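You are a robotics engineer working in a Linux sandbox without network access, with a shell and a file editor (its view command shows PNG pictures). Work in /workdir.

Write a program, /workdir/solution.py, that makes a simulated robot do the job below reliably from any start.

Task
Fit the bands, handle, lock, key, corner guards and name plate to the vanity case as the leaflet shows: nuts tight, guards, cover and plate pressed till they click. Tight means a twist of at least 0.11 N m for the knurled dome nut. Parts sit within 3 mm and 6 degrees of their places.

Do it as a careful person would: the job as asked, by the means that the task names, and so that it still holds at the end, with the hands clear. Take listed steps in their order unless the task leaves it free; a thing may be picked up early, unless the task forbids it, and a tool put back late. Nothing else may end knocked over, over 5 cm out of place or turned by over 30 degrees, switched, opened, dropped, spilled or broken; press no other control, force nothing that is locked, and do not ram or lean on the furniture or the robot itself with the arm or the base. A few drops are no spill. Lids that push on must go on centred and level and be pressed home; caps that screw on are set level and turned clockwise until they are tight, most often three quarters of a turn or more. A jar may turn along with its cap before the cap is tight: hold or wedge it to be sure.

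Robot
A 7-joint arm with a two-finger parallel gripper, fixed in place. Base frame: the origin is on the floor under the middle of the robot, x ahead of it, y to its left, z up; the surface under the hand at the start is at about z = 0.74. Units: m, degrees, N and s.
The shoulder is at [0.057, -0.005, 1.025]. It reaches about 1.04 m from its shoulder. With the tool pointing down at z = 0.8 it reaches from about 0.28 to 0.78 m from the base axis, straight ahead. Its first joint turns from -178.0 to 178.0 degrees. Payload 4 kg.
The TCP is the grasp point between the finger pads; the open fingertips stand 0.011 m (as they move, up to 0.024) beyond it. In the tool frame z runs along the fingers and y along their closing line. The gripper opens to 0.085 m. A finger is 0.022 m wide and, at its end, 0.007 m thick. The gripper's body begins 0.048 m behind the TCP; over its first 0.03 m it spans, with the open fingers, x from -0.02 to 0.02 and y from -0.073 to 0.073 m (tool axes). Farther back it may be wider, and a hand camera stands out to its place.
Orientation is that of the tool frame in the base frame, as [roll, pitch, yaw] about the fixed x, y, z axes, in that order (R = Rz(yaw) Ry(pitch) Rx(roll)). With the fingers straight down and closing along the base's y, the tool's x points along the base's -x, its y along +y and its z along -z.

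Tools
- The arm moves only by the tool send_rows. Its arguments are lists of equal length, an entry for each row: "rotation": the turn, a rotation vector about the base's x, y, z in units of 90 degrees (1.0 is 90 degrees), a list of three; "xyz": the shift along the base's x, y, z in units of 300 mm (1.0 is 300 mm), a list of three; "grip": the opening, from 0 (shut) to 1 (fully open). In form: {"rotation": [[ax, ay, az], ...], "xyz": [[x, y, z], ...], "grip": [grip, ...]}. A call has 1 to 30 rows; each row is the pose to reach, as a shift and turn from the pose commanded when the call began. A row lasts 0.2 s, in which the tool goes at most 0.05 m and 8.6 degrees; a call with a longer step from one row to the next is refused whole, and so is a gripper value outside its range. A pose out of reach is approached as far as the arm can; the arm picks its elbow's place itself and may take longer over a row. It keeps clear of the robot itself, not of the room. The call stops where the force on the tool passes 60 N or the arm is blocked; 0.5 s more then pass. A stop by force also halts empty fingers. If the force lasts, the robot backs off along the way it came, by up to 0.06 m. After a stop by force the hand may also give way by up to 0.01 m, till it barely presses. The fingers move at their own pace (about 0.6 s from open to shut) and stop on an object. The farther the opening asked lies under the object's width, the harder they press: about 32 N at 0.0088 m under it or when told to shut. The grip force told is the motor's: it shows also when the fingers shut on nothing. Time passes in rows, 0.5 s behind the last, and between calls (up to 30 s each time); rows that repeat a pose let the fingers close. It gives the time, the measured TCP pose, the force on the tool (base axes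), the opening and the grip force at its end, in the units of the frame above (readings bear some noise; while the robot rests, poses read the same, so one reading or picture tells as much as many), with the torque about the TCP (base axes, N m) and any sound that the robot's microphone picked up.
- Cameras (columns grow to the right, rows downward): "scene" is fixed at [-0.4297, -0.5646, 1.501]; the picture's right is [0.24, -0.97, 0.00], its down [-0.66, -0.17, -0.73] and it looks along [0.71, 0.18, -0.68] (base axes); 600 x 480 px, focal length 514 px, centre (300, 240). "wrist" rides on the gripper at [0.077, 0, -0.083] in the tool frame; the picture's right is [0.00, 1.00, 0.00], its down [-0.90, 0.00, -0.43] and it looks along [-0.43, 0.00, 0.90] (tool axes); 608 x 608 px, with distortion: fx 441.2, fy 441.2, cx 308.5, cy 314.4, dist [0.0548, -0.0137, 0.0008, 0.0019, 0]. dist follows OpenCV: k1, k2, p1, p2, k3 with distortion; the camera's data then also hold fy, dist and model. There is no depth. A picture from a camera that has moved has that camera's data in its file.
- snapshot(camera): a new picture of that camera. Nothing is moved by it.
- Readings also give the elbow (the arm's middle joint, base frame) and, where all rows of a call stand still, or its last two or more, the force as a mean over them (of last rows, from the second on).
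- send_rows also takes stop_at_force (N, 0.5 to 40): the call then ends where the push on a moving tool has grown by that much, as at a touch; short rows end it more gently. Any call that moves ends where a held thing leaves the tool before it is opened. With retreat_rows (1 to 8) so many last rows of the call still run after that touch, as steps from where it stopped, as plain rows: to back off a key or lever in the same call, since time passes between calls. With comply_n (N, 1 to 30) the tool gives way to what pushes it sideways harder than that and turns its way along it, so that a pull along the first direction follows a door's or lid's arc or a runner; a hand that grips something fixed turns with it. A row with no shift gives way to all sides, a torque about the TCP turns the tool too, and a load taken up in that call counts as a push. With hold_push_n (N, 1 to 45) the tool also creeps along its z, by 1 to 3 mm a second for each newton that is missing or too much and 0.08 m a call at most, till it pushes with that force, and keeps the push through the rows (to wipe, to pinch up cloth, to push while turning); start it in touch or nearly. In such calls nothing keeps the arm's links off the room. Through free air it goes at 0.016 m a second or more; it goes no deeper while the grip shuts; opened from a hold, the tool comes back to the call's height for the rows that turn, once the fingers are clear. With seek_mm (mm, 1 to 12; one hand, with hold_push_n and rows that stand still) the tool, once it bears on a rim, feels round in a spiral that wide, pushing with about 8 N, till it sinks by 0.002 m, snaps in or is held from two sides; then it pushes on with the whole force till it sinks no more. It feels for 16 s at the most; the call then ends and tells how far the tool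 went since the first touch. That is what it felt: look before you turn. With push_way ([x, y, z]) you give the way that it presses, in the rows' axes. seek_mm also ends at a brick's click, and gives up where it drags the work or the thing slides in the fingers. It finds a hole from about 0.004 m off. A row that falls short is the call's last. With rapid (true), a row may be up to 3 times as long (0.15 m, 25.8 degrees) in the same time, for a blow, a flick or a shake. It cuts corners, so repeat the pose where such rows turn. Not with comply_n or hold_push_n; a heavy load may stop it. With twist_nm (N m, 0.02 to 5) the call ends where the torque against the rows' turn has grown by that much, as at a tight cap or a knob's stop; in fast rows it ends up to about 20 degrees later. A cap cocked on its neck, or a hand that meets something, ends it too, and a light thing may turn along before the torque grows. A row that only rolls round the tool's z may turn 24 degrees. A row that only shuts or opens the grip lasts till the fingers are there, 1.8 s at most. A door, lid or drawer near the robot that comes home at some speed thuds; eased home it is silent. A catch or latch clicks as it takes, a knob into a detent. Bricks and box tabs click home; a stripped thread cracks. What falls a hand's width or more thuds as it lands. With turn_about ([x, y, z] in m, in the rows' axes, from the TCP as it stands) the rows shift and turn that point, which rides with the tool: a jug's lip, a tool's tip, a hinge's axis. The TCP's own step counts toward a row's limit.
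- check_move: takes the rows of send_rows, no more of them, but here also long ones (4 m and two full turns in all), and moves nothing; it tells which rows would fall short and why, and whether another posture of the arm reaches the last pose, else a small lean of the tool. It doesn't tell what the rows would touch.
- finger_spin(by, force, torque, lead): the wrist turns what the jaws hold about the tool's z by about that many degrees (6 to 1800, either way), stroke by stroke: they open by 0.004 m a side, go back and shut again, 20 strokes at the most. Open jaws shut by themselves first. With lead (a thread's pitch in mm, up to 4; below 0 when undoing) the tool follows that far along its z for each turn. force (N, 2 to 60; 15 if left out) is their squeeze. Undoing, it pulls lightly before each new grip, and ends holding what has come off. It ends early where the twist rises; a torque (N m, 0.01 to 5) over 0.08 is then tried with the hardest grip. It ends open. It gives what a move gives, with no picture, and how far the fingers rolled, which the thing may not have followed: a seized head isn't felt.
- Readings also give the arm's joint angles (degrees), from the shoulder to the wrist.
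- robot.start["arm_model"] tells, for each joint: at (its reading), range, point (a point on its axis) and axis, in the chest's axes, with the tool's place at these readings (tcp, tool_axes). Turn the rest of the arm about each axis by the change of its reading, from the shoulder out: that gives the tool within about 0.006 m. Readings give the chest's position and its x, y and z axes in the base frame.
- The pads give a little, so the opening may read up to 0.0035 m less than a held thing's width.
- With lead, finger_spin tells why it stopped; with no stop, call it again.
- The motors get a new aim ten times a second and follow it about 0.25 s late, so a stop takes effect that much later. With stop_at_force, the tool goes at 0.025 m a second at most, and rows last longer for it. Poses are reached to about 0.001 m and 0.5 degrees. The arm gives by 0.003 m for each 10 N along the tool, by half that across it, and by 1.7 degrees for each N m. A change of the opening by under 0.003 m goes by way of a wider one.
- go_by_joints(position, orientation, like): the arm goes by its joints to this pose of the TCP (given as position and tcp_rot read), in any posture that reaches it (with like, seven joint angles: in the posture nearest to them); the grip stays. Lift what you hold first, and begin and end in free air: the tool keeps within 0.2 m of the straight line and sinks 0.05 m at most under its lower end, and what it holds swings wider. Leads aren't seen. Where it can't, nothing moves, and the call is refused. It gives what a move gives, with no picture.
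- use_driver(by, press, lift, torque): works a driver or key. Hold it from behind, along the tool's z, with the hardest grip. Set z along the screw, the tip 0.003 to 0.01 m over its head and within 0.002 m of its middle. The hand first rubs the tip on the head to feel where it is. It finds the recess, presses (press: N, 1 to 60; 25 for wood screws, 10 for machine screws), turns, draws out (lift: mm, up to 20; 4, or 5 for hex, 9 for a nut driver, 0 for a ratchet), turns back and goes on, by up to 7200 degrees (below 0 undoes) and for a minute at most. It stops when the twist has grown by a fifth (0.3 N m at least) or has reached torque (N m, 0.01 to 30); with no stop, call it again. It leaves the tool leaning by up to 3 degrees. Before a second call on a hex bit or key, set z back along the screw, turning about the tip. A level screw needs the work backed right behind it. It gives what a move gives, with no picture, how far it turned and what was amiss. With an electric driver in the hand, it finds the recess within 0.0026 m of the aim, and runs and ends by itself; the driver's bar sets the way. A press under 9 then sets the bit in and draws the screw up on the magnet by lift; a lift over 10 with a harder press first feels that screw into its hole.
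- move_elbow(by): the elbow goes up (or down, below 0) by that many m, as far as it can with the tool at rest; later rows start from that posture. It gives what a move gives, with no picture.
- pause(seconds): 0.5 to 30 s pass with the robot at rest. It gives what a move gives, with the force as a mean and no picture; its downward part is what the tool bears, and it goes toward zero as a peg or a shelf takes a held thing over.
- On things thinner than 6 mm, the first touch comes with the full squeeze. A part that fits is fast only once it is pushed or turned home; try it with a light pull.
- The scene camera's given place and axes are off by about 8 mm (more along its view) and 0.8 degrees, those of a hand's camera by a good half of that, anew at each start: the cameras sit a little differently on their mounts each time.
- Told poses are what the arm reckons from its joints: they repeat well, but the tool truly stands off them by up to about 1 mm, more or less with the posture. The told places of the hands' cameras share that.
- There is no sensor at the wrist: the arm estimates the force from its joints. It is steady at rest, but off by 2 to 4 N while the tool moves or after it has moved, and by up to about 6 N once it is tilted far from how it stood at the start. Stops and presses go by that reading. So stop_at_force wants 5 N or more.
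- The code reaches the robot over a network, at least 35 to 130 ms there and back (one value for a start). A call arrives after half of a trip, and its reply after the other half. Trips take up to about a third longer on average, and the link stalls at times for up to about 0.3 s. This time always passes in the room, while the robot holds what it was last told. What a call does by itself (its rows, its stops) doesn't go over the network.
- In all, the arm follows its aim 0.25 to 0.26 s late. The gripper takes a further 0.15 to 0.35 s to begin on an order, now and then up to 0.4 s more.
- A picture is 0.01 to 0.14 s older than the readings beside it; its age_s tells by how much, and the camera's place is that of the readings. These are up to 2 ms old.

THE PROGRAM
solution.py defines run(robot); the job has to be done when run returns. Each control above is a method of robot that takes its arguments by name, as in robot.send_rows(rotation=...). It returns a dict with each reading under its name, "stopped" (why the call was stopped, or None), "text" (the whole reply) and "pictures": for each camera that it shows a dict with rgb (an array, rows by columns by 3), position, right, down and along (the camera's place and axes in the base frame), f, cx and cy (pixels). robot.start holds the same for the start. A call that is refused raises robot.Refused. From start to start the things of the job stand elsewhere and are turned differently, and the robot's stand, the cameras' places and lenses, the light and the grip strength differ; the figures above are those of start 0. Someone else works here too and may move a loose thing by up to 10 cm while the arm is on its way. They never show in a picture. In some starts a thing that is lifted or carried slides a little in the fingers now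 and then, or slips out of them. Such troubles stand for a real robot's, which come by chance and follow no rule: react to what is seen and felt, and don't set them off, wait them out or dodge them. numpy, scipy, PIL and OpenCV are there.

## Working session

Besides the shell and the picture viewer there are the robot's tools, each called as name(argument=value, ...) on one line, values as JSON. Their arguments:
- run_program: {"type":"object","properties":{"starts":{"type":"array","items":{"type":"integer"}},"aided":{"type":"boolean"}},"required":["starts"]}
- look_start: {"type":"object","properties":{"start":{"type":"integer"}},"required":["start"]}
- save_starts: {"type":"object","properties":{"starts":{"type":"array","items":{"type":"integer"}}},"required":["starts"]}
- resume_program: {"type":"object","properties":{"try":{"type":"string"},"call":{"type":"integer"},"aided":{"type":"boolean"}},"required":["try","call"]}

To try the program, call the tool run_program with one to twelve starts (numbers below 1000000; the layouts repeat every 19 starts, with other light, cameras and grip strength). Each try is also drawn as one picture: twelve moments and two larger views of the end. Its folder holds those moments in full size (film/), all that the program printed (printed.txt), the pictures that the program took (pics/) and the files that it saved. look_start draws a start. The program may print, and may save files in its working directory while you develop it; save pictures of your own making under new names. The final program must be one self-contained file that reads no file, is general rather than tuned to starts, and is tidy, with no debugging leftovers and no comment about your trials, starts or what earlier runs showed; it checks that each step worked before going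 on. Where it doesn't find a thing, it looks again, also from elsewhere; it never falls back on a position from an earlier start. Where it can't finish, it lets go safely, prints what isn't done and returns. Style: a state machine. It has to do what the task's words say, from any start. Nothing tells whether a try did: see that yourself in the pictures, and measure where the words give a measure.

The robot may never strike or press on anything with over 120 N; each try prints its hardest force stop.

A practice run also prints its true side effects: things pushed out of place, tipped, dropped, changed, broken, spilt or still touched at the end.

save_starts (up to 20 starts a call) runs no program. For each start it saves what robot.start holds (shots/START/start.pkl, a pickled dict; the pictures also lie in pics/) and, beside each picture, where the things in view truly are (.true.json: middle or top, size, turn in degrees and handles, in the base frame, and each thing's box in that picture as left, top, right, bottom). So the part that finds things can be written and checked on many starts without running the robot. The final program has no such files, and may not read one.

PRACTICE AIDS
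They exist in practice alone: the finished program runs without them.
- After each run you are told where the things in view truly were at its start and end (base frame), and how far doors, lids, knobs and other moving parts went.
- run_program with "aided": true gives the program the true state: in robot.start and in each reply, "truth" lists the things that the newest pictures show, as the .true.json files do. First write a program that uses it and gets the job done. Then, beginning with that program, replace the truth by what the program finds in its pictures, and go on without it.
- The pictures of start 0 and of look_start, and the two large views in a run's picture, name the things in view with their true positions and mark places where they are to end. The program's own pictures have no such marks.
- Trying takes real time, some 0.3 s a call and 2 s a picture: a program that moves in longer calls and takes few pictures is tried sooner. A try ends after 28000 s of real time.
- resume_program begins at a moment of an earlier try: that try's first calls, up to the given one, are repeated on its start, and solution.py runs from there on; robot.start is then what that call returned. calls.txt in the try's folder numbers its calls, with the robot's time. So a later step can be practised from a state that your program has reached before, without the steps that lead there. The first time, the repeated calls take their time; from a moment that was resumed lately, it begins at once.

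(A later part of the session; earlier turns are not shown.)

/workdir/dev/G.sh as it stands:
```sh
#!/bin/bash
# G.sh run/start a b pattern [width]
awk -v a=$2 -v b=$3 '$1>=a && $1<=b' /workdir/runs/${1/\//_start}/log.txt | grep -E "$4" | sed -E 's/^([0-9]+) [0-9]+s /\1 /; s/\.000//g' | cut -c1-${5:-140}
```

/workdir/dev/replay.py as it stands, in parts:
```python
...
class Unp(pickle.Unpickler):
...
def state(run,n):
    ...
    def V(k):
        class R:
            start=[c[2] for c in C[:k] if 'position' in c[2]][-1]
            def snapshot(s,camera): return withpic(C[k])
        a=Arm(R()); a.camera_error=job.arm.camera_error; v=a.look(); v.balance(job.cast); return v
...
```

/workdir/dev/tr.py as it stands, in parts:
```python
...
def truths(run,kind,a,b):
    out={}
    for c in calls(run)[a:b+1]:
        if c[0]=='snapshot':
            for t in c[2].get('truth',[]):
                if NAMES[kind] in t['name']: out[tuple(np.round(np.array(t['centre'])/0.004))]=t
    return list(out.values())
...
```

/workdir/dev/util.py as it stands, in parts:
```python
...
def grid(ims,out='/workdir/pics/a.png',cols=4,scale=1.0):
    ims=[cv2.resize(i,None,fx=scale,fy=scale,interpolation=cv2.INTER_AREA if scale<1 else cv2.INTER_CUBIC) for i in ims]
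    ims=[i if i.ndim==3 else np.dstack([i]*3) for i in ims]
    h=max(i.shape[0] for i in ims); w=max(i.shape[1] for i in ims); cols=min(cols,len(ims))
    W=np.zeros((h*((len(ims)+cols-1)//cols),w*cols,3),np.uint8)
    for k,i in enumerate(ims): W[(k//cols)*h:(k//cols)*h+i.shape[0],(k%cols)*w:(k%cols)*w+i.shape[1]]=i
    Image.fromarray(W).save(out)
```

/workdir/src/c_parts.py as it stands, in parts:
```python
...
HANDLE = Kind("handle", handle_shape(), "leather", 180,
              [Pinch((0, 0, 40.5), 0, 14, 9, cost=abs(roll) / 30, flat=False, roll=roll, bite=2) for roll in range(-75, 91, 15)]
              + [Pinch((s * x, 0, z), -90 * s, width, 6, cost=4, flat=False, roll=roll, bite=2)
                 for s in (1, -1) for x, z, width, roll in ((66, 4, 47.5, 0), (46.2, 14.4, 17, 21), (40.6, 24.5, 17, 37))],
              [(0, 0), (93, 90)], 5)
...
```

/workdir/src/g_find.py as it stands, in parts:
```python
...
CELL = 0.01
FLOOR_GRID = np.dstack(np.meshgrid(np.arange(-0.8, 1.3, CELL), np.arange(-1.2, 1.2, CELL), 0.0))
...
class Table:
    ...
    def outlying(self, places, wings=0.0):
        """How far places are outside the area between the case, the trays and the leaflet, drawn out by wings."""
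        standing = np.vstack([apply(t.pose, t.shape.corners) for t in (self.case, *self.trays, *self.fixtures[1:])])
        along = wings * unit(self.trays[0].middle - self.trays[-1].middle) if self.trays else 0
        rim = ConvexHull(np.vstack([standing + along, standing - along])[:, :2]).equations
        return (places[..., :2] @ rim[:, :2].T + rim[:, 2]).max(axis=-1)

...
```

```bash
cd /workdir && cat src/f_plan.py
```

```text
# ---------------------------------------------------------------- choosing grasps and viewpoints

@dataclass
class Grasp:
    pinch: Pinch
    tool: np.ndarray        # the tool's pose in the part's frame
    opening: float          # of the fingers as they come (mm)
    start: np.ndarray       # where the part is taken
    goal: np.ndarray        # where it is to go
    cost: float


LET_GO = 5.0
TAKING = {6: 3, 12: 6}      # how much wider than a part the fingers may be, and the most room round them that counts
GIVING = {LET_GO: 6}
TIP_MARGIN = 0.7
STEEPEST = 72       # how far the tool may lean
STROKE = 60.0       # how far the fingers can roll on a nut beside the bridge's block
ALL_ROUND = np.array([(turn("z", 137.508 * k) @ turn("y", angle_of(1 - k / 400)))[:3, 2] for k in range(801)])


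def pad_place(pinch, axes, floors):
    """Where on the pads the pinch's centre is best had, if the fingertips are to stay above the floors.

    Gives how far the centre then is inside the pads' rim, off their middle and behind their tips (mm).
    """
    across = np.arange(-10.5, 10.6, 0.5)
    depth = np.full(len(across), float(pinch.depth))
    for normal, height in floors:
        nx, ny, nz = normal @ axes[:3, :3]
        room = (height - TIP_MARGIN - PAD_HALF_WIDTH * abs(nx) - across * nx
                - (pinch.width / 2 + LET_GO / 2 + PAD_THICKNESS) * abs(ny))
        depth = np.minimum(depth, room / max(-nz, 1e-3))
    bite = np.minimum(depth, PAD_HALF_WIDTH - np.abs(across))
    best = np.argmax(bite - 0.05 * np.abs(across))
    return bite[best], across[best], depth[best]


def slant(cosine):
    """What it costs to have the tool lean so far."""
    return (angle_of(cosine) / 40) ** 2


def strain(q):
    """How awkward a posture is for the arm."""
    return ((max(38 - q[3], 0) / 10) ** 2 + max(q[3] - 120, 0) / 20 + max(abs(q[4]) - 90, 0) / 30
            + max(32 - q[5], q[5] - 104, 0) / 12 + max(abs(q[6]) - 120, 0) / 60
            + 16 * np.any((q <= EASY_SPAN[0]) | (q >= EASY_SPAN[1])))


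def rough_pinches(kind, up):
    """Level pinches across the whole of a part that lies with this direction up; they do for shifting it."""
    corners, pinches = kind.shape.corners / MM, []
    for spin in range(0, 180, 10):
        line = (inv(righting(up)) @ turn("z", spin))[:3, 0]
        a, b = (corners[reach > reach.max() - 0.7].mean(axis=0) for reach in (corners @ line, -corners @ line))
        width, skew = (a - b) @ line, np.linalg.norm(np.cross(a - b, line))
        if skew < 0.4 * width and width < WIDE_OPEN - 8:
            pinches.append(Pinch((a + b) / 2, heading(line) - 90, width, 5 + skew / 2, cost=3 + 6 * skew / width,
                                 flat=False, roll=90 - lean(line), bite=1 + skew / 3))
    return pinches


def holds_on(kind, pinches, ups, failed, steepest=STEEPEST):
    """The ways to have a part in the hand while it stands with either of these directions up.

    Gives a cost, the pinch and the tool's pose in the part's frame; ways like those that have failed cost more.
    """
    def unlikeness(tool, others):
        return np.min(angle_of(others[:, :3, 2] @ tool[:3, 2]) + angle_of(np.abs(others[:, :3, 1] @ tool[:3, 1])))

    failures = [np.array(kind.twins(np.eye(4))) @ tool for tool in failed]
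    for pinch, under in [(pinch, under) for pinch in pinches for under in np.arange(pinch.under, -0.1, -1.35)]:
        floors = [(up, ((pinch.centre - kind.shape.corners / MM) @ up).max() + under) for up in ups]
        floors += [] if pinch.floor is None else [(UP, pinch.centre[2] - pinch.floor)]
        for axes in [pinch.axes @ turn("y", pitch) for pitch in range(-180, 180, 6)]:
            if angle_of(-ups[0] @ axes[:3, 2]) > STEEPEST or angle_of(-ups[-1] @ axes[:3, 2]) > steepest:
                continue
            bite, across, deepest = pad_place(pinch, axes, floors)
            for depth, flip in itertools.product(deepest - np.arange(0, bite - pinch.bite, 1.0), (0, 180)):
                tool = axes @ shift(-across * MM, 0, (depth - fingertip(pinch.width)) * MM) @ turn("z", flip)
                doubt = sum(max(2 - unlikeness(tool, twins) / 15, 0) for twins in failures)
                edge_on = kind is KEY and pinch.under > 0 and abs(apply(tool, CAMERA_MOUNT[:3, 3])[1]) < 0.05
                yield pinch.cost + 2 * (1 - min(bite, depth) / pinch.depth) ** 1.5 + doubt + 4 * edge_on, pinch, tool


def fouls(kind, pinch, tool):
    """Whether some other bit of the part is in the hand's way."""
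    return gap_to(hand_boxes(min(pinch.width + 1.5, WIDE_OPEN)), apply(inv(tool), kind.shape.point)) < 0


def between_pads(shape, held, width):
    """Whether a part at this pose in the tool's frame would be in touch with the pads."""
    x, y, z = apply(held, shape.point).T / MM
    return np.any((np.abs(x) < PAD_HALF_WIDTH + 0.5) & (np.abs(y) > width / 2 - 0.7) & (z < fingertip(width) + 0.5))


def best_place(tool, places, room, width, spares=GIVING, hover=0.0, rise=0.07):
    """Of the places for a part (poses with costs), the best for a hand that has it so, up to hover (mm) over it.

    Gives the cost, the pose and the opening of the fingers.
    """
    def room_at(T, opening):
        gaps = []
        for back in (0, 0.012, 0.03):
            gaps.append(room.clearance(T @ shift(z=-back), opening) if min(gaps, default=1) > 0.3 else 0)
        return min(gaps[1:]) if min(gaps) > 0.3 else 0

    openings = [(min(width + spare, WIDE_OPEN), ample) for spare, ample in spares.items()]
    options = []
    for place, cost in places:
        T = moved(place @ tool, hover * MM * UP)
        postures = [joints_for(B, FULL_SPAN) for B in (T, T @ shift(z=-0.035), moved(T, rise * UP))]
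        if all(q is not None for q in postures):
            options.append((cost + (strain(postures[0]) + strain(postures[2])) / 2, place, T))
    best = np.inf, None, None
    for cost, place, T in sorted(options, key=cost_of):
        if cost < best[0]:
            free, opening = max((min(room_at(T, w), ample), w) for w, ample in openings)
            if free:
                best = min(best, (cost + 3 / free - 0.5, place, opening), key=cost_of)
    return best


def best_grasp(kind, starts, goals, room, failed=()):
    """The best grasp with which a part can be taken at one of the starts and set upright at one of the goals.

    Both are pairs of a pose and a cost; at all the starts the part lies the same way up.
    """
    up = starts[0][0][2, :3]
    holds = [(cost + slant(-up @ tool[:3, 2]) + slant(-tool[2, 2]) + angle_of(-tool[2, 2]) / 20, pinch, tool)
             for cost, pinch, tool in holds_on(kind, kind.pinches, (up, UP), failed, 1 if kind is NUT else STEEPEST)]
    least = min(cost for _, cost in starts)
    best = Grasp(None, None, None, None, None, np.inf)
    for cost, pinch, tool in sorted(holds, key=cost_of):
        if cost + least < best.cost and not fouls(kind, pinch, tool):
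            giving, goal, _ = best_place(tool, goals, room, pinch.width, hover=pinch.under)
            if cost + least + giving < best.cost:
                taking, start, opening = best_place(tool, starts, room, pinch.width, TAKING, rise=0.03)
                if cost + taking + giving < best.cost:
                    best = Grasp(pinch, tool, opening, start, goal, cost + taking + giving)
    return best


class Tumble:
    """What comes of letting a part go on the table with this or that direction up, if it has lain as at T."""

    def __init__(self, kind, T):
        self.kind = kind
        self.ups = np.vstack([kind.resting_ups, ALL_ROUND])
        self.ends, falls = kind.toppled(self.ups)
        misses = angle_of(self.ends @ kind.resting_ups.T)
        self.usual = misses[:, :len(kind.twins(T))].min(axis=1) < 15
        swings = angle_of(np.sum(self.ups * self.ends, axis=1))
        steady = (misses.min(axis=1) < 10) & (swings < 25)
        gain = steady & (angle_of(self.ends[:, 2]) < lean(T[2, :3]) - 20)
        harm = np.where(self.usual, 0, np.where(gain, 4, 11) + angle_of(self.ends[:, 2]) / 40) + swings / 25 + falls / 0.025
        near = np.exp(-(angle_of(self.ups @ ALL_ROUND.T) / 12) ** 2)
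        self.costs = 0.8 * near @ harm[-len(ALL_ROUND):] / near.sum(axis=1) + 0.2 * harm
        self.feet = (self.ups @ kind.shape.corners.T).min(axis=1)

    def poised(self, k):
        return self.kind.lying(lean(self.ups[k]), heading(self.ups[k]))

    def hits_hand(self, tool, k):
        T, points = self.poised(k), self.kind.shape.point[::3]
        swept = np.vstack([apply(self.kind.tipped(T, self.ends[k], share), points) for share in (0.25, 0.5, 0.75)])
        return gap_to(HAND_BOXES * MM, apply(inv(T @ tool), swept)) < 3 * MM

    def best(self, tool, width):
        """The cost and the number of the best direction for a part that is held so, and how far (mm) it drops."""
        boxes = hand_boxes(min(width + LET_GO, WIDE_OPEN))
        heights = (self.ups @ apply(tool, corners_of(boxes)).T - self.feet[:, None]) / MM
        drops = np.maximum(np.where(corners_of(boxes)[:, 2] > 0, 1, 6) - heights, 0).max(axis=1)
        costs = self.costs + slant(-self.ups @ tool[:3, 2]) + (drops / 4) ** 2
        for k in np.argsort(costs)[:12]:
            if self.kind.shape.radius < 0.03 or not self.hits_hand(tool, k):
                return costs[k], k, drops[k]
        return costs.min() + 10, costs.argmin(), drops[costs.argmin()]

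    def goals(self, tool, width, spots, room):
        """The poses, with costs, in which the hand can let the part go, and for each the pose it should end in."""
        _, k, drop = self.best(tool, width)
        found, shape, others = [], self.kind.shape, cKDTree(room.points[:, :2])
        fallen = self.kind.tipped(self.poised(k), self.ends[k])
        centring = shift(*-apply(fallen, shape.middle)[:2])
        for (place, cost), spin in itertools.product(spots, range(0, 360, 20)):
            T, end = (shift(*place) @ turn("z", spin) @ centring @ B for B in (self.poised(k), fallen))
            space = others.query(apply(end, shape.point[::5])[:, :2])[0].min()
            cost += 0.015 / (space + 1e-4) + best_place(tool, [(T, 0)], room, width, hover=drop, rise=0.04)[0]
            if cost < np.inf and space > 0.008:
                found.append((cost, moved(T, drop * MM * UP), end))
        return sorted(found, key=cost_of), self.usual[k]

    def goal(self, tool, width, spots, seats, room):
        """Where to let the part go, so that it can best be taken anew for one of its seats."""
        found, usual = self.goals(tool, width, spots, room)
        if found and usual and self.kind.symmetry:
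            onward = best_grasp(self.kind, [(end, cost) for cost, _, end in found], seats, room)
            dbg("onward", onward.cost, onward.tool, onward.start)  #DBG
            found = [option for option in found if option[2] is onward.start] or found
        return found[0][1] if found else None


def interim_grasp(kind, at, spots, seats, room, failed):
    """The best grasp with which a part can be put down where it is better to take: clear, and less overturned."""
    tumble, up = Tumble(kind, at), at[2, :3]
    holds = [(cost + slant(-up @ tool[:3, 2]), pinch, tool)
             for cost, pinch, tool in holds_on(kind, kind.pinches + rough_pinches(kind, up), [up], failed)]
    grasps = []
    for cost, pinch, tool in sorted(holds, key=cost_of):
        if (len(grasps) < 4 or cost < grasps[3].cost) and not fouls(kind, pinch, tool):
            taking, _, opening = best_place(tool, [(at, 0)], room, pinch.width, TAKING, rise=0.03)
            if taking < np.inf:
                grasps.append(Grasp(pinch, tool, opening, at, None, cost + taking + tumble.best(tool, pinch.width)[0]))
                grasps.sort(key=lambda grasp: grasp.cost)
    for grasp in grasps[:12]:
        grasp.goal = tumble.goal(grasp.tool, grasp.pinch.width, spots, seats, room)
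        if grasp.goal is not None:
            return grasp
    return None


def best_drag(part, room, shifts):
    """The tool's pose with the shut fingertips on a part that cannot be taken, and the shift that best frees it."""
    points = apply(part.pose, part.shape.point[::3])
    others = cKDTree(room.points[room.points[:, 2] > points[:, 2].min() + 2 * MM, :2])

    def drawback(by):
        gaps = [others.query((points + share * by)[:, :2])[0] / MM for share in (0.2, 0.5, 0.8, 1, 1)]
        return np.mean(1 / np.add(gaps, 2)) + 0.5 * max(np.linalg.norm((part.middle + by - SHOULDER)[:2]), 0.65)

    tops = [np.r_[solid[:, :2].mean(axis=0), solid[:, 2].max()] for solid in part.solids]
    top = min(tops, key=lambda top: np.linalg.norm((top - part.middle)[:2]) - top[2])
    for by, tilt in itertools.product(sorted(shifts, key=drawback)[:8], (0, 15, 30, 45)):
        for bearing, spin in itertools.product(range(0, 360, 15), range(0, 360, 90 if tilt else 360)):
            T = turn("z", bearing) @ turn("y", 180 + tilt) @ turn("z", spin)
            corners = apply(T, corners_of(hand_boxes(0)))
            T = moved(T, top - corners[corners[:, 2] < corners[:, 2].min() + 0.5 * MM].mean(axis=0))
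            poses = [moved(T, share * by) @ shift(z=-back) for share in (0, 0.5, 1) for back in (0, 0.035)]
            if all(joints_for(B) is not None for B in poses) and all(room.clearance(B, 0) > 1.5 for B in poses):
                return T, by
    raise Setback(f"there is no way to get at the {part.kind.name}")


def stroke_start(place, room):
    """The tool's pose at which the strokes on a seated nut begin: the fingers shut across the bridge."""
    options = []
    for facing in (90, -90):
        start = place @ seat(0, 0, fingertip(NUT_WIDTH) + 2.5, facing + STROKE / 2) @ turn("x", 180)
        poses = [start @ turn("z", a) for a in (0, STROKE / 2, STROKE)]
        if all(joints_for(T) is not None for T in (*poses, moved(start, 0.07 * UP))):
            free = min(room.clearance(moved(T, 0.04 * UP), NUT_WIDTH) for T in poses)
            options.append((max(strain(joints_for(T)) for T in poses) + 10 / max(free, 0.1), facing, start))
    if not options:
        raise Setback("the stud is out of reach")
    return min(options)[2]


def aimed(target, eye, facing):
    """The tool's pose at which its camera sees the target from the eye, the picture's top heading so."""
    along = unit(target - eye)
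    right = unit(np.cross(along, turn("z", facing)[:3, 0]))
    return pose(np.c_[right, np.cross(along, right), along], eye) @ turn("x", -9) @ inv(CAMERA_MOUNT)


def viewpoint(points, distance, room, arm, earlier=()):
    """A free pose from which the points show well, and from another side than from the earlier eyes."""
    target = (points.min(axis=0) + points.max(axis=0)) / 2
    radius = np.linalg.norm(points - target, axis=1).max()
    outward = heading(target - SHOULDER)
    variances, axes = np.linalg.eigh(np.cov(points.T) + np.eye(3) * MM ** 2)
    thinness = np.sqrt(variances[0] / variances)[:, None] * axes.T
    crosswise = np.sqrt(np.minimum(variances[1] / variances, 1))[:, None] * axes.T
    options = []
    for tilt, farther in itertools.product((0, 17, 32, 45), (0, 0.04, 0.09)):
        for bearing in range(0, 360, 45 if tilt else 360):
            way = (turn("z", outward + bearing) @ turn("y", tilt))[:3, 2]
            eye = target + (distance + farther) * way
            hidden = np.zeros(len(points), bool)
            for planes in screens(room.things, eye, target, radius):
                hidden |= shadowed(planes, points, eye, -2 * MM * (depth_outside(planes, points).min() > 3 * MM))
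            alike = sum(max(0.48 - np.linalg.norm(crosswise @ (way - unit(e - target))), 0) for e in earlier)
            edge_on = 1 - np.linalg.norm(thinness @ way)
            cost = 8 * hidden.mean() + 9 * alike + 3 * edge_on + farther / 0.05 + 0.3 * (tilt > 40)
            for facing in range(-135, 136, 45):
                T = aimed(target, eye, outward + facing)
                if (q := joints_for(T)) is not None:
                    options.append((cost + np.abs(q - arm.joints).max() / 100 + 0.3 * (strain(q) + slant(-T[2, 2])), T))
    for _, T in sorted(options, key=cost_of):
        if room.clearance(T, WIDE_OPEN, arm.load) > 25:
            return T
    raise Setback("there is no free place to look from")
```

```bash
cd /workdir && cat dev/mont.py | head -20; ls runs/024_start9/pics | sed -n 1,3p; ls runs/024_start9/pics | grep png | awk -F_ '$1>=330 && $1<=352'; cat dev/cr.py; cat dev/tr.py
```

```text
import sys
from PIL import Image
def mont(files,out,cols=3,scale=1.0,crop=None):
    ims=[Image.open(f).convert('RGB') for f in files]
    if crop: ims=[i.crop(crop) for i in ims]
    ims=[i.resize((int(i.width*scale),int(i.height*scale)),Image.LANCZOS) for i in ims]
    w=max(i.width for i in ims);h=max(i.height for i in ims)
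    rows=(len(ims)+cols-1)//cols
    W=Image.new('RGB',(w*min(cols,len(ims)),h*rows))
    for k,i in enumerate(ims): W.paste(i,((k%cols)*w,(k//cols)*h))
    W.save(out)
if __name__=='__main__':
    out,cols,scale=sys.argv[1],int(sys.argv[2]),float(sys.argv[3]); fs=sys.argv[4:]; crop=None
    if ',' in fs[0]: crop=tuple(map(int,fs[0].split(','))); fs=fs[1:]
    mont(fs,out,cols,scale,crop)
000_scene.json
000_scene.png
000_wrist.json
332_wrist.png
335_wrist.png
338_wrist.png
341_wrist.png
352_wrist.png
"crops: cr.py run/start kind a b [radius_mm] [max]"
from tr import *
ims=[]
for spec in sys.argv[1:]:
    r,kn,a,b,*rest=spec.split(':'); run=r.replace('/','_start'); kind=[k for k in NAMES if kn in k.name][0]; a,b=int(a),int(b)
    job=state(run,b); rad=float(rest[0])*MM if rest else kind.shape.radius*1.8
    for k in [k for k in job.shots if a<=k<=b]:
        v=job.V(k); ts=truths(run,kind,k,k) or truths(run,kind,a,b)
        p=min([np.array(t['centre']) for t in ts],key=lambda p:np.linalg.norm(p-job.part.middle),default=job.part.middle)
        if v.shows(v.project(p),v.whole): ims.append(crop(v,p,rad,200,'%s:%d t%s'%(r,k,ts[0]['tilt'] if len(ts)==1 else '')))
grid(ims[:21],cols=7)
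"truth helpers"
from replay import *
NAMES={GUARD:'corner guard',BAND:'leather band',SADDLE:'saddle',HANDLE:'leather handle',BRIDGE:'bridge',NUT:'nut',BARREL:'barrel',PLATE:'name plate',COVER:'cover',KEY:'key'}
KINDS={k.name:k for k in NAMES}
_C={}
def calls(run):
    if run not in _C: _C[run]=[c for c in calls_of(run) if not isinstance(c[2],str)]
    return _C[run]
def truths(run,kind,a,b):
    out={}
    for c in calls(run)[a:b+1]:
        if c[0]=='snapshot':
            for t in c[2].get('truth',[]):
                if NAMES[kind] in t['name']: out[tuple(np.round(np.array(t['centre'])/0.004))]=t
    return list(out.values())
def events(run,pat):
    import re
    return [(int(m[1]),m) for l in open(f'/workdir/runs/{run}/log.txt') if (m:=re.match(r'(\d+) \d+s '+pat,l))]
def drops(R):
    for d in sorted(glob.glob(f'/workdir/runs/{R}_start*')):
        run=os.path.basename(d)
        for n,m in events(run,r'DROP (.*?) \['):
            kind=KINDS[m[2]]; end=min([k for k,_ in events(run,'at grasp') if k>n]+[n+60])
            before=truths(run,kind,0,n-3); at=np.array(calls(run)[n][2]['position'])
            new=[t for t in truths(run,kind,n+2,end) if all(np.linalg.norm(np.subtract(t['centre'],u['centre']))>0.003 for u in before)]
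            yield run,n,kind,min(new,key=lambda t:np.linalg.norm(t['centre'][:2]-at[:2]),default=None),end,at
def crop(v,p,r,size=150,text=''):
    c=v.project(np.array(p)); k=size/2/(r*v.focal[0]/np.linalg.norm(v.eye-p))
    im=cv2.warpAffine(v.rgb,np.array([[k,0,size/2-c[0]*k],[0,k,size/2-c[1]*k]]),(size,size),flags=cv2.INTER_CUBIC)
    cv2.putText(im,text,(2,11),0,0.4,(255,255,0),1,cv2.LINE_AA); return im
```

```bash
cd /workdir && cat src/c_parts.py
```

```text
# ---------------------------------------------------------------- the kit (sizes in mm)

@dataclass
class Pinch:
    """A way to have a part between the pads."""
    centre: tuple           # the point midway between the pads
    spin: float             # the closing line, as a turn of the part's y about its z
    width: float
    depth: float            # how far past the centre the fingertips should reach
    floor: float = None     # a level of the part that the fingertips have to stay above
    cost: float = 0.0
    under: float = 0.0      # how far the fingertips may reach below the part's foot
    flat: bool = True       # whether the pads lie on flat faces, which square the part up
    roll: float = 0.0       # how far the closing line rises out of the part's level
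    bite: float = 0.2       # how far inside the pads' rim the centre has to be

    @property
    def axes(self):
        return shift(*np.multiply(self.centre, MM)) @ turn("z", self.spin) @ turn("x", 180 + self.roll)


@dataclass(eq=False)
class Kind:
    name: str
    shape: Shape
    material: str
    symmetry: float         # the turn about z after which the part is the same; 0 if it is round
    pinches: list
    rests: list             # how it can lie: the lean of its z, and the heading in it of the side that is up
    entry: float            # how far over its seat it first meets the case
    fastening: str = None
    faintness: float = 0.0  # by how much its outline shows worse than that of other parts

    def lying(self, tilt, side):
        """The pose in which it leans so, with its middle over the origin and its foot at z = 0."""
        T = turn("y", -tilt) @ turn("z", -side) @ shift(*-self.shape.middle)
        return moved(T, -UP * apply(T, self.shape.corners)[:, 2].min())

    def twins(self, T):
        """All poses in which the part stands as it does at T."""
        return [T @ turn("z", a) for a in np.arange(0, 360, self.symmetry or 15)]

    def attitudes(self):
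        """Poses with the part's middle at the origin, in which it is turned every way that can be told apart."""
        lengthwise = turn("z", 90 * np.ptp(self.shape.corners, axis=0)[:2].argmax()) @ shift(*-self.shape.middle)
        step, steepest = min(20, 0.42 / self.shape.radius), 50 if self.shape.radius > 0.035 else 80
        for pitch in range(-75 * (self.symmetry == 360), steepest if self.symmetry else 1, 15):
            spins = np.arange(0, 360 if pitch or self.symmetry == 360 else 180, step / np.cos(np.radians(pitch)))
            for spin, roll in itertools.product(spins, np.arange(0, 360, 22.5)):
                yield turn("z", spin) @ turn("y", pitch) @ turn("x", roll) @ lengthwise

    @property
    def resting_ups(self):
        """The directions in the part that are up as it lies in its various ways, the usual one first."""
        return np.array([twin[2, :3] for rest in self.rests for twin in self.twins(self.lying(*rest))])

    def toppled(self, ups):
        """The directions in the part that end up on top if it is let go with these on top, and how far it falls."""
        centre = np.average(self.shape.cores, axis=0, weights=self.shape.volumes)
        arms = self.shape.corners[ConvexHull(self.shape.corners).vertices] - centre
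        ends = ups
        for _ in range(400):
            foot = arms[(ends @ arms.T).argmin(axis=1)]
            ends = unit(ends + 0.02 * unit(foot - ends * np.sum(foot * ends, axis=1, keepdims=True)))
        return ends, (ends @ arms.T).min(axis=1) - (ups @ arms.T).min(axis=1)

    def tipped(self, T, up, share=1.0):
        """The pose after the part has tipped over its lowest corner, so much of the way till this direction is up."""
        foot = shift(*min(apply(T, self.shape.corners), key=itemgetter(2)))
        T = foot @ between(np.eye(4), righting(T[:3, :3] @ up), share) @ inv(foot) @ T
        return moved(T, (foot[2, 3] - apply(T, self.shape.corners)[:, 2].min()) * UP)

    def misfit(self, A, B):
        """Distance and angle between two poses of the part, its symmetry allowed for."""
        distance = np.linalg.norm(apply(A, self.shape.middle) - apply(B, self.shape.middle))
        if not self.symmetry:
            return distance, lean(A[:3, :3].T @ B[:3, 2])
        return distance, min(gap(A, twin)[1] for twin in self.twins(B))


def guard_shape():
    wall = np.array([[x, y, z] for x in (0, 3)
                     for y, z in ((3, 0), (-27.5, 0), (-27.5, -10), (-17.8, -17.8), (3, -17.8))])
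    top = np.array([[x, y, z] for z in (0, 3)
                    for x, y in ((3, 3), (-27.5, 3), (-27.5, -18.5), (-18.5, -27.5), (3, -27.5))])
    knob = lathe([(9.47, 3), (9.47, 11.25), (6.5, 14.7), (3.9, 15.5), (0.5, 16)], -13.75, -13.75)
    return Shape([top, wall, wall[:, [1, 0, 2]], knob], spacing=1)


def handle_shape():
    angle = np.radians([4, 17, 31, 45, 60, 75, 90, 105, 120, 135, 149, 163, 176])
    radius = np.array([50.35, 49.8, 48.8, 47.4, 44.65, 41.65, 40.25])
    path = np.r_[radius, radius[-2::-1]][:, None] * np.c_[np.cos(angle), np.sin(angle)] + (0, 0.3)
    section = ring(6.9, 0, sides=16)
    hoops = [np.c_[x + section[:, 0] * dz, section[:, 1], z - section[:, 0] * dx]
             for (x, z), (dx, dz) in zip(path, unit(np.gradient(path, axis=0)))]
    tabs = [box(s * 44.1, s * 89.6, -8.9, 8.9, 0, 3.4) for s in (1, -1)]
    lips = [box(s * 84.3, s * 89.6, -8.9, 8.9, 3.4, 7.2) for s in (1, -1)]
    return Shape(tabs + lips + [np.vstack(pair) for pair in zip(hoops, hoops[1:])], creases=0.3)


def key_shape():
    head = np.array([[s * x, y, z] for s in (1, -1) for y in (-1.1, 1.1)
                     for x, z in ((3.4, 15.7), (10.7, 23.3), (10.7, 32.3), (7.2, 35.9))])
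    return Shape([head, slab(6.8, 2.2, 0.8, 15.7)], spacing=1, creases=1)


def stud_holes(z):
    return [ring(3.27, z, 0, y) for y in (-28, 28)]


GUARD = Kind("corner guard", guard_shape(), "brass", 360,
             [Pinch((-13.75, -13.75, 8), a, 19, 4, 3, flat=False) for a in range(0, 180, 15)]
             + [Pinch((-12.25, -12.25, -3), 45, 43.5, 8, cost=2, flat=False)]
             + [Pinch((-12.25, -4, -1), 90, 31, 8, cost=2), Pinch((-4, -12.25, -1), 0, 31, 8, cost=2)],
             [(42.2, 45), (131, 180), (131, 270), (116, 45), (146, 225), (90, 0), (90, 90), (90, 180), (90, 270)], 18, "press")
STITCHES = [np.array([[x, -80, 4], [x, 80, 4]]) for x in (-11.25, 11.25)]
BAND = Kind("band", Shape([slab(27.5, 169.3, 0, 4)], stud_holes(4), STITCHES, under=stud_holes(0)), "leather", 180,
            [Pinch((0, y, 2), 90, 28, 4, cost=abs(y) / 15, under=3) for y in (0, -15, 15, -45, 45, -72, 72)], [(0, 0), (180, 0)], 23)
SADDLE = Kind("saddle", Shape([box(-10.85, 10.85, s * 9.85, s * 38.75, 0, 7.75) for s in (1, -1)]
                              + [slab(21.7, 19.7, 0, 3.3)], stud_holes(7.75), under=stud_holes(0), spacing=1), "steel", 180,
              [Pinch((0, 0, 2), 90, 22, 4, under=3), Pinch((0, 0, 4), 0, 78, 4, cost=3)], [(0, 0), (180, 0), (90, 0)], 19)
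HANDLE = Kind("handle", handle_shape(), "leather", 180,
              [Pinch((0, 0, 40.5), 0, 14, 9, cost=abs(roll) / 30, flat=False, roll=roll, bite=2) for roll in range(-75, 91, 15)]
              + [Pinch((s * x, 0, z), -90 * s, width, 6, cost=4, flat=False, roll=roll, bite=2)
                 for s in (1, -1) for x, z, width, roll in ((66, 4, 47.5, 0), (46.2, 14.4, 17, 21), (40.6, 24.5, 17, 37))],
              [(0, 0), (93, 90)], 5)
BRIDGE = Kind("bridge", Shape([slab(19.8, 77.6, 0, 3.5), np.vstack([slab(14, 19.4, 3.5, 10.5), slab(11, 16.4, 3.5, 12)])],
                              stud_holes(3.5), under=stud_holes(0), spacing=1), "brass", 180,
              [Pinch((0, 0, 8.5), 0, 19.5, 3.5, 4), Pinch((0, 0, 8.5), 90, 14, 3.5, 4),
               Pinch((0, 0, 2), 90, 20, 2, cost=1), Pinch((0, 0, 2), 0, 78, 4, cost=4)], [(0, 0), (180, 0), (113, 0)], 11)
NUT_WIDTH, NUT_HEIGHT, NUT_TRAVEL, THREAD_PITCH = 18.0, 15.6, 4.7, 0.8
NUT = Kind("nut", Shape([lathe([(8.93, 0), (8.93, 9), (6.6, 12.65), (3.8, 14.7), (2, 15.6)])], under=[ring(2.9, 0)], spacing=1), "brass", 0,
           [Pinch((0, 0, 5.5), a, NUT_WIDTH, 3.5) for a in range(0, 180, 15)], [(0, 0), (90, 0), (180, 0)], 8, "screw")
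BARREL = Kind("lock barrel", Shape([slab(29.2, 17.2, 0, 9.1), slab(18.3, 12.3, 9.1, 20.7)], [frame(9.5, 3.6, 20.7)],
                                   spacing=1, creases=1), "dark", 180,
              [Pinch((0, 0, 16), 0, 12.5, 5, 9.5), Pinch((0, 0, 16), 90, 18.5, 5, 9.5, cost=0.3),
               Pinch((0, 0, 5), 90, 30, 5, cost=2), Pinch((0, 0, 5), 0, 18, 5, cost=2)], [(0, 0), (96, 90), (115, 0), (180, 0)], 10)
PLATE = Kind("name plate", Shape([slab(49.4, 23.2, 0, 6.45)], [frame(42.2, 16.3, 7.2)], under=[frame(45, 19, 0)], spacing=1), "label", 180,
             [Pinch((0, 0, 4), 0, 24, 3), Pinch((0, 0, 4), 90, 50, 3, cost=0.5)], [(0, 0), (180, 90), (90, 90)], 3, "press")
COVER = Kind("lock cover", Shape(walls(42.3, 30.4, 37, 25, 0, 10.4) + walls(42.3, 30.4, 20.7, 14.85, 10.4, 13.4), spacing=1), "brass", 180,
             [Pinch((0, 0, 8), 0, 31, 5), Pinch((0, 0, 8), 90, 43, 5, cost=0.3)], [(0, 0), (180, 90), (90, 90), (90, 0)], 21, "press")
KEY = Kind("key", key_shape(), "steel", 180,
           [Pinch((0, 0, 29), 0, 2.2, 7), Pinch((0, 0, 28), 90, 22, 5, cost=2, under=3)], [(90, 90), (0, 0)], 12, faintness=0.12)

WAISTS = {BAND: 2.0, NUT: 4.5, PLATE: 3.2}      # the levels about which parts can be overturned and look much the same
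BAND_STITCHES = Shape([], seams=STITCHES, mute=[slab(27, 169, 0, 4)])
NUT_BORE = Shape([], under=[ring(2.9, 0)], mute=[slab(12, 12, 0, 9)], spacing=1)

CASE_SIZE = np.array([300, 170, 85])
STUDS = [(x, y) for x in (-70, 70) for y in (-28, 28)]
LOCK_Y, PLATE_Y = -56, 54
CASE = Shape([lathe([(2.5, 0), (2.5, 19.8), (1.7, 22.5)], x, y, 12) for x, y in STUDS],
             [ring(4, 0.2, x, y) for x in (-135.9, 135.9) for y in (-70.95, 70.95)]
             + [frame(44.4, 18.4, 2.8, 0, PLATE_Y), frame(36.3, 24.3, 9.45, 0, LOCK_Y), frame(30.9, 18.9, 9.45, 0, LOCK_Y)],
             [frame(286, 156, 0)], [slab(36.3, 24.3, 0, 9.45, 0, LOCK_Y)], spacing=2)
CASE_BODY = Shape([slab(*CASE_SIZE[:2], -CASE_SIZE[2], 0), *(solid / MM for solid in CASE.solids)], spacing=3)
CASE_TRIM = CASE.solids + [MM * solid for solid in (
    slab(45, 19, 0, 3, 0, PLATE_Y), *(slab(30, 6, -85, 0, x, y) for x in (-70, 70) for y in (-86, 86)))]

BOARD = slab(248.3, 308.4, 0, 9)
RAIL_TRAY = Shape([BOARD] + [slab(229, width, 9, 18, 0, y) for y, width in ((-104.8, 7.7), (-20, 7.7), (57.9, 5.8), (93.8, 5.8))],
                  spacing=3)
KEY_STAND = (74.65, -9.8)
KEY_RACK = Shape([slab(29.5, 6.15, 9, 21, KEY_STAND[0], KEY_STAND[1] + y) for y in (-4.8, 4.8)], spacing=3)
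BLOCK_TRAY = Shape([BOARD, slab(139, 13.6, 9, 18, -40, 57.1), *(solid / MM for solid in KEY_RACK.solids)]
                   + [slab(25.6, 25.6, 9, 31, x, -111.6) for x in (-88, -30, 28, 86)], spacing=3)
LEAFLET_LEAN = shift(z=6) @ turn("y", 30)
LEAFLET = Shape([apply(LEAFLET_LEAN, box(0, 3, -211, 211, 0, 298))], spacing=4)
LEAFLET_STAND = Shape([np.vstack([box(-4, 152, -211, 211, 0, 0), box(145, 152, -211, 211, 265, 265)])], spacing=5)
KEY_LEANINGS = [shift(z=5 * MM) @ turn("x", a) @ shift(z=-5 * MM) for a in (0, -3.5, 3.5)]     # in its slot
HOLDERS = {HANDLE: SADDLE, KEY: BARREL}     # parts that go into other parts, which have some play


def seat(x, y, z, spin=0):
    return shift(x * MM, y * MM, z * MM) @ turn("z", spin)


TRAY_SEATS = {KEY: seat(*KEY_STAND, 9), PLATE: seat(-40, 57.1, 18)}     # on the tray with the blocks
LEAFLET_STEPS = (
    [(GUARD, seat(x, y, -1, spin)) for x, y, spin in ((150, 85, 0), (-150, 85, 90), (-150, -85, 180), (150, -85, 270))]
    + [(BAND, seat(x, 0, 0)) for x in (-70, 70)]
    + [(SADDLE, seat(x, 0, 4)) for x in (-70, 70)]
    + [(HANDLE, seat(0, 0, 7.4))]
    + [(BRIDGE, seat(x, 0, 12)) for x in (-70, 70)]
    + [(NUT, seat(x, y, 16)) for x, y in STUDS]
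    + [(BARREL, seat(0, LOCK_Y, 0)), (PLATE, seat(0, PLATE_Y, 0)), (COVER, seat(0, LOCK_Y, 0)), (KEY, seat(0, LOCK_Y, 9))])
```

```bash
cd /workdir && cat > /tmp/t.py <<'E'
from tr import *
run='024_start9'; job=state(run,352)
ims=[]
for k in job.shots:
    if 338<=k<=351: ims.append(cv2.resize(job.V(k).rgb,(400,400))); print(k,[ (t['centre'],t.get('tilt')) for t in truths(run,HANDLE,k,k)])
t=job.table
m=np.dstack([np.uint8(t.bare)*120]*3); m[t.outlying(FLOOR_GRID,0.2)<-0.03,1]+=80; m[t.outlying(FLOOR_GRID,0.)<-0.03,0]+=100
def px(p): return (int((p[0]+0.8)/CELL),int((p[1]+1.2)/CELL))
cv2.circle(m,px((0.307,-0.405)),2,(0,0,255),-1)
ims.append(cv2.resize(m[40:220,60:210],(333,400),interpolation=cv2.INTER_NEAREST))
ims[-1]=np.pad(ims[-1],((0,0),(0,67),(0,0)))
ims.append(cv2.resize(cv2.imread('/workdir/runs/024_start9/pics/000_scene.png')[...,::-1],(400,400)))
grid(ims,cols=3)
E
./py /tmp/t.py
```

```text
339 [([0.301, -0.399, 0.829], 19)]
346 [([0.209, -0.423, 0.008], 93)]
348 [([0.209, -0.423, 0.008], 93)]
350 [([0.209, -0.423, 0.008], 93)]
```

View /workdir/pics/a.png

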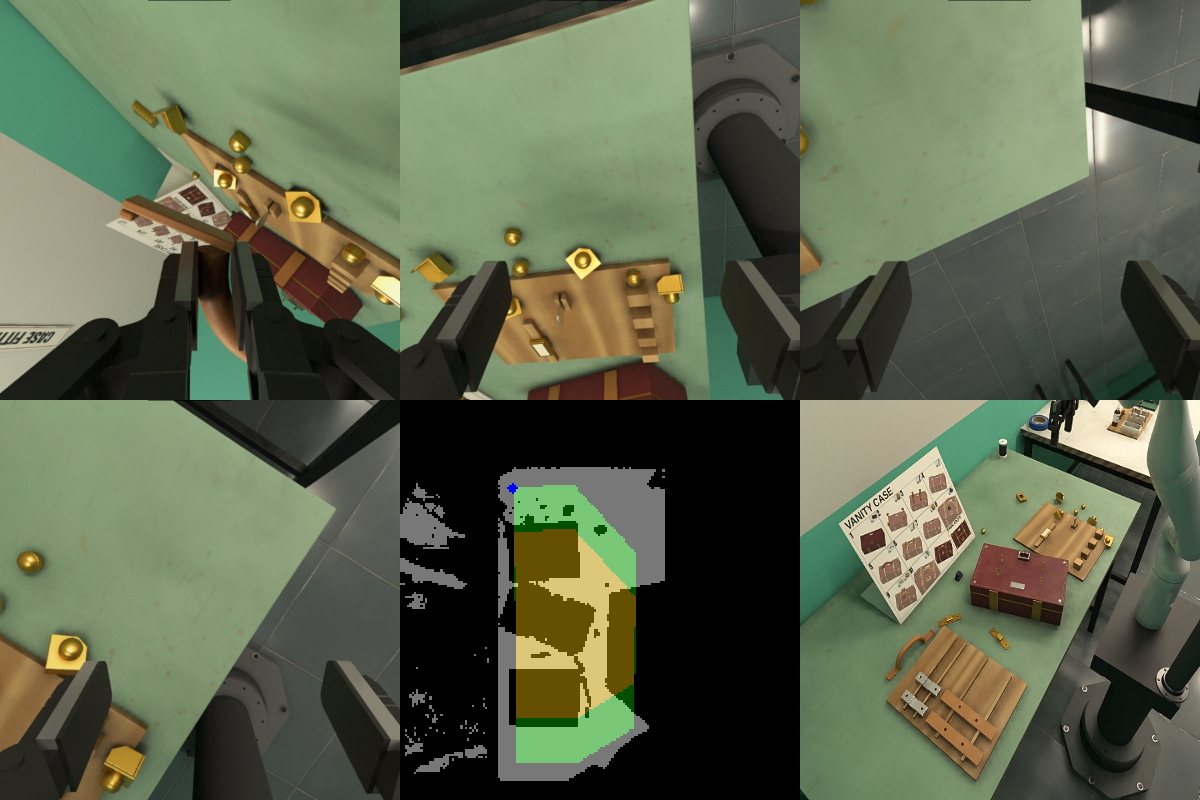

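```bash
cd /workdir && dev/G.sh 024/4 48 235 'DROP|match|grasp band|SETBACK|held Fit|SQUEEZE|onward|heard' 200; ./py dev/cr.py 024/4:band:60:231:110
```

```text
49    . send_rows 4  w41.6 F [ 2.2  1.5 -0.1] Mz 0.090 z909.0 q -38,40,0,73,0,66,-3  heard=thud
50 DROP band [501.2 -342.1 909.2 y-40.9 t180.0]
50 SETBACK PICK band chaos
64 match band Fit(0.70 6368 [500.1 -341.1 747.0 y49.0 t4.6])
64 onward 1.463 [-0.0 0.0 22.6 y-90.0 t180.0] [680.0 70.0 741.1 y42.5 t0.5]
64 grasp band 28 [-0.0 74.0 21.5 y-90.0 t174.0] 40 5.548 4.813 None [680.2 70.0 745.1 y42.6 t4.1]
72 SQUEEZE band 28 8.284 2.481 10 28.100
77 held Fit(0.70 2713 [680.1 69.7 779.8 y42.3 t3.9]) [0.54 0.23 0.05 | 0.2 -0.2 0.2] alt 0.910 0.881 0.812
90 match band Fit(0.75 2786 [680.2 70.3 744.5 y42.5 t179.9])
90 onward 1.751 [-0.0 0.0 22.6 y90.0 t180.0] [680.0 70.0 741.1 y-174.4 t0.5]
90 grasp band 28 [0.0 -53.3 -20.7 y-90.0 t42.0] 40 14.266 inf None [688.8 20.6 818.2 y-171.8 t65.6]
100 SQUEEZE band 28 4.228 42.004 10 28.100
107 held Fit(0.78 573 [689.7 20.4 852.5 y-171.8 t65.4]) [-0.17 0.01 0.02 | -0.1 0.4 0.0] alt 0.976 0.938 0.879
120 match band Fit(0.87 2683 [679.6 84.9 744.1 y5.0 t179.3])
120 onward 1.264 [-0.0 0.0 21.6 y90.0 t180.0] [680.0 70.0 741.9 y30.9 t1.1]
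120 grasp band 28 [0.0 59.1 -17.7 y-90.0 t60.0] 40 15.032 inf None [700.9 33.8 813.5 y30.5 t59.5]
130 SQUEEZE band 28 3.610 59.990 8.441 28.100
136 held Fit(0.82 1120 [701.5 33.5 849.1 y30.3 t59.0]) [0.22 0.03 0.03 | 0.2 -0.5 -0.1] alt 0.994 0.952 0.882
147 match band Fit(0.77 2723 [678.0 74.8 744.8 y30.1 t179.3])
147 onward 1.216 [-0.0 0.0 21.6 y90.0 t180.0] [680.0 70.0 741.8 y-133.2 t1.0]
147 grasp band 28 [0.0 -62.2 -14.1 y90.0 t72.0] 40 15.976 inf None [694.8 57.6 794.5 y-132.5 t39.4]
157 SQUEEZE band 28 3.637 71.992 8.548 28.100
164 held Fit(0.76 1024 [694.8 57.3 828.6 y-132.8 t39.1]) [0.46 0.03 0.04 | 0.2 -0.4 -0.1] alt 0.963 0.925 0.856
175 match band Fit(0.86 2904 [681.3 71.5 744.9 y45.6 t179.7])
175 onward 1.832 [-0.0 0.0 22.6 y90.0 t180.0] [680.0 70.0 740.6 y-169.5 t0.2]
175 grasp band 28 [0.0 -47.9 -20.9 y-90.0 t30.0] 40 15.648 inf None [690.1 13.9 820.4 y-169.9 t70.9]
185 SQUEEZE band 28 4.961 29.999 10 28.100
192 held Fit(0.78 732 [690.0 14.8 854.0 y-169.7 t70.9]) [-0.48 -0.03 0.03 | 0.2 0.3 0.2] alt 0.966 0.928 0.859
205 match band Fit(0.40 2680 [677.2 98.8 744.8 y-170.2 t179.1])
205 grasp band 28 [0.0 0.0 -19.6 y-90.0 t0.0] 40 16.848 inf None [680.0 70.0 744.9 y-133.6 t180.0]
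215 SQUEEZE band 28 4.020 0.011 10 28.100
218 held Fit(0.75 1195 [668.0 81.4 779.8 y-133.9 t179.6]) [-16.92 0.03 -0.50 | 0.0 0.3 -0.0] alt 0.512 0.471 0.712
231 match band Fit(0.73 2752 [679.2 70.5 745.0 y46.6 t179.8])
231 SETBACK PLAN band there is no way to take the band
```

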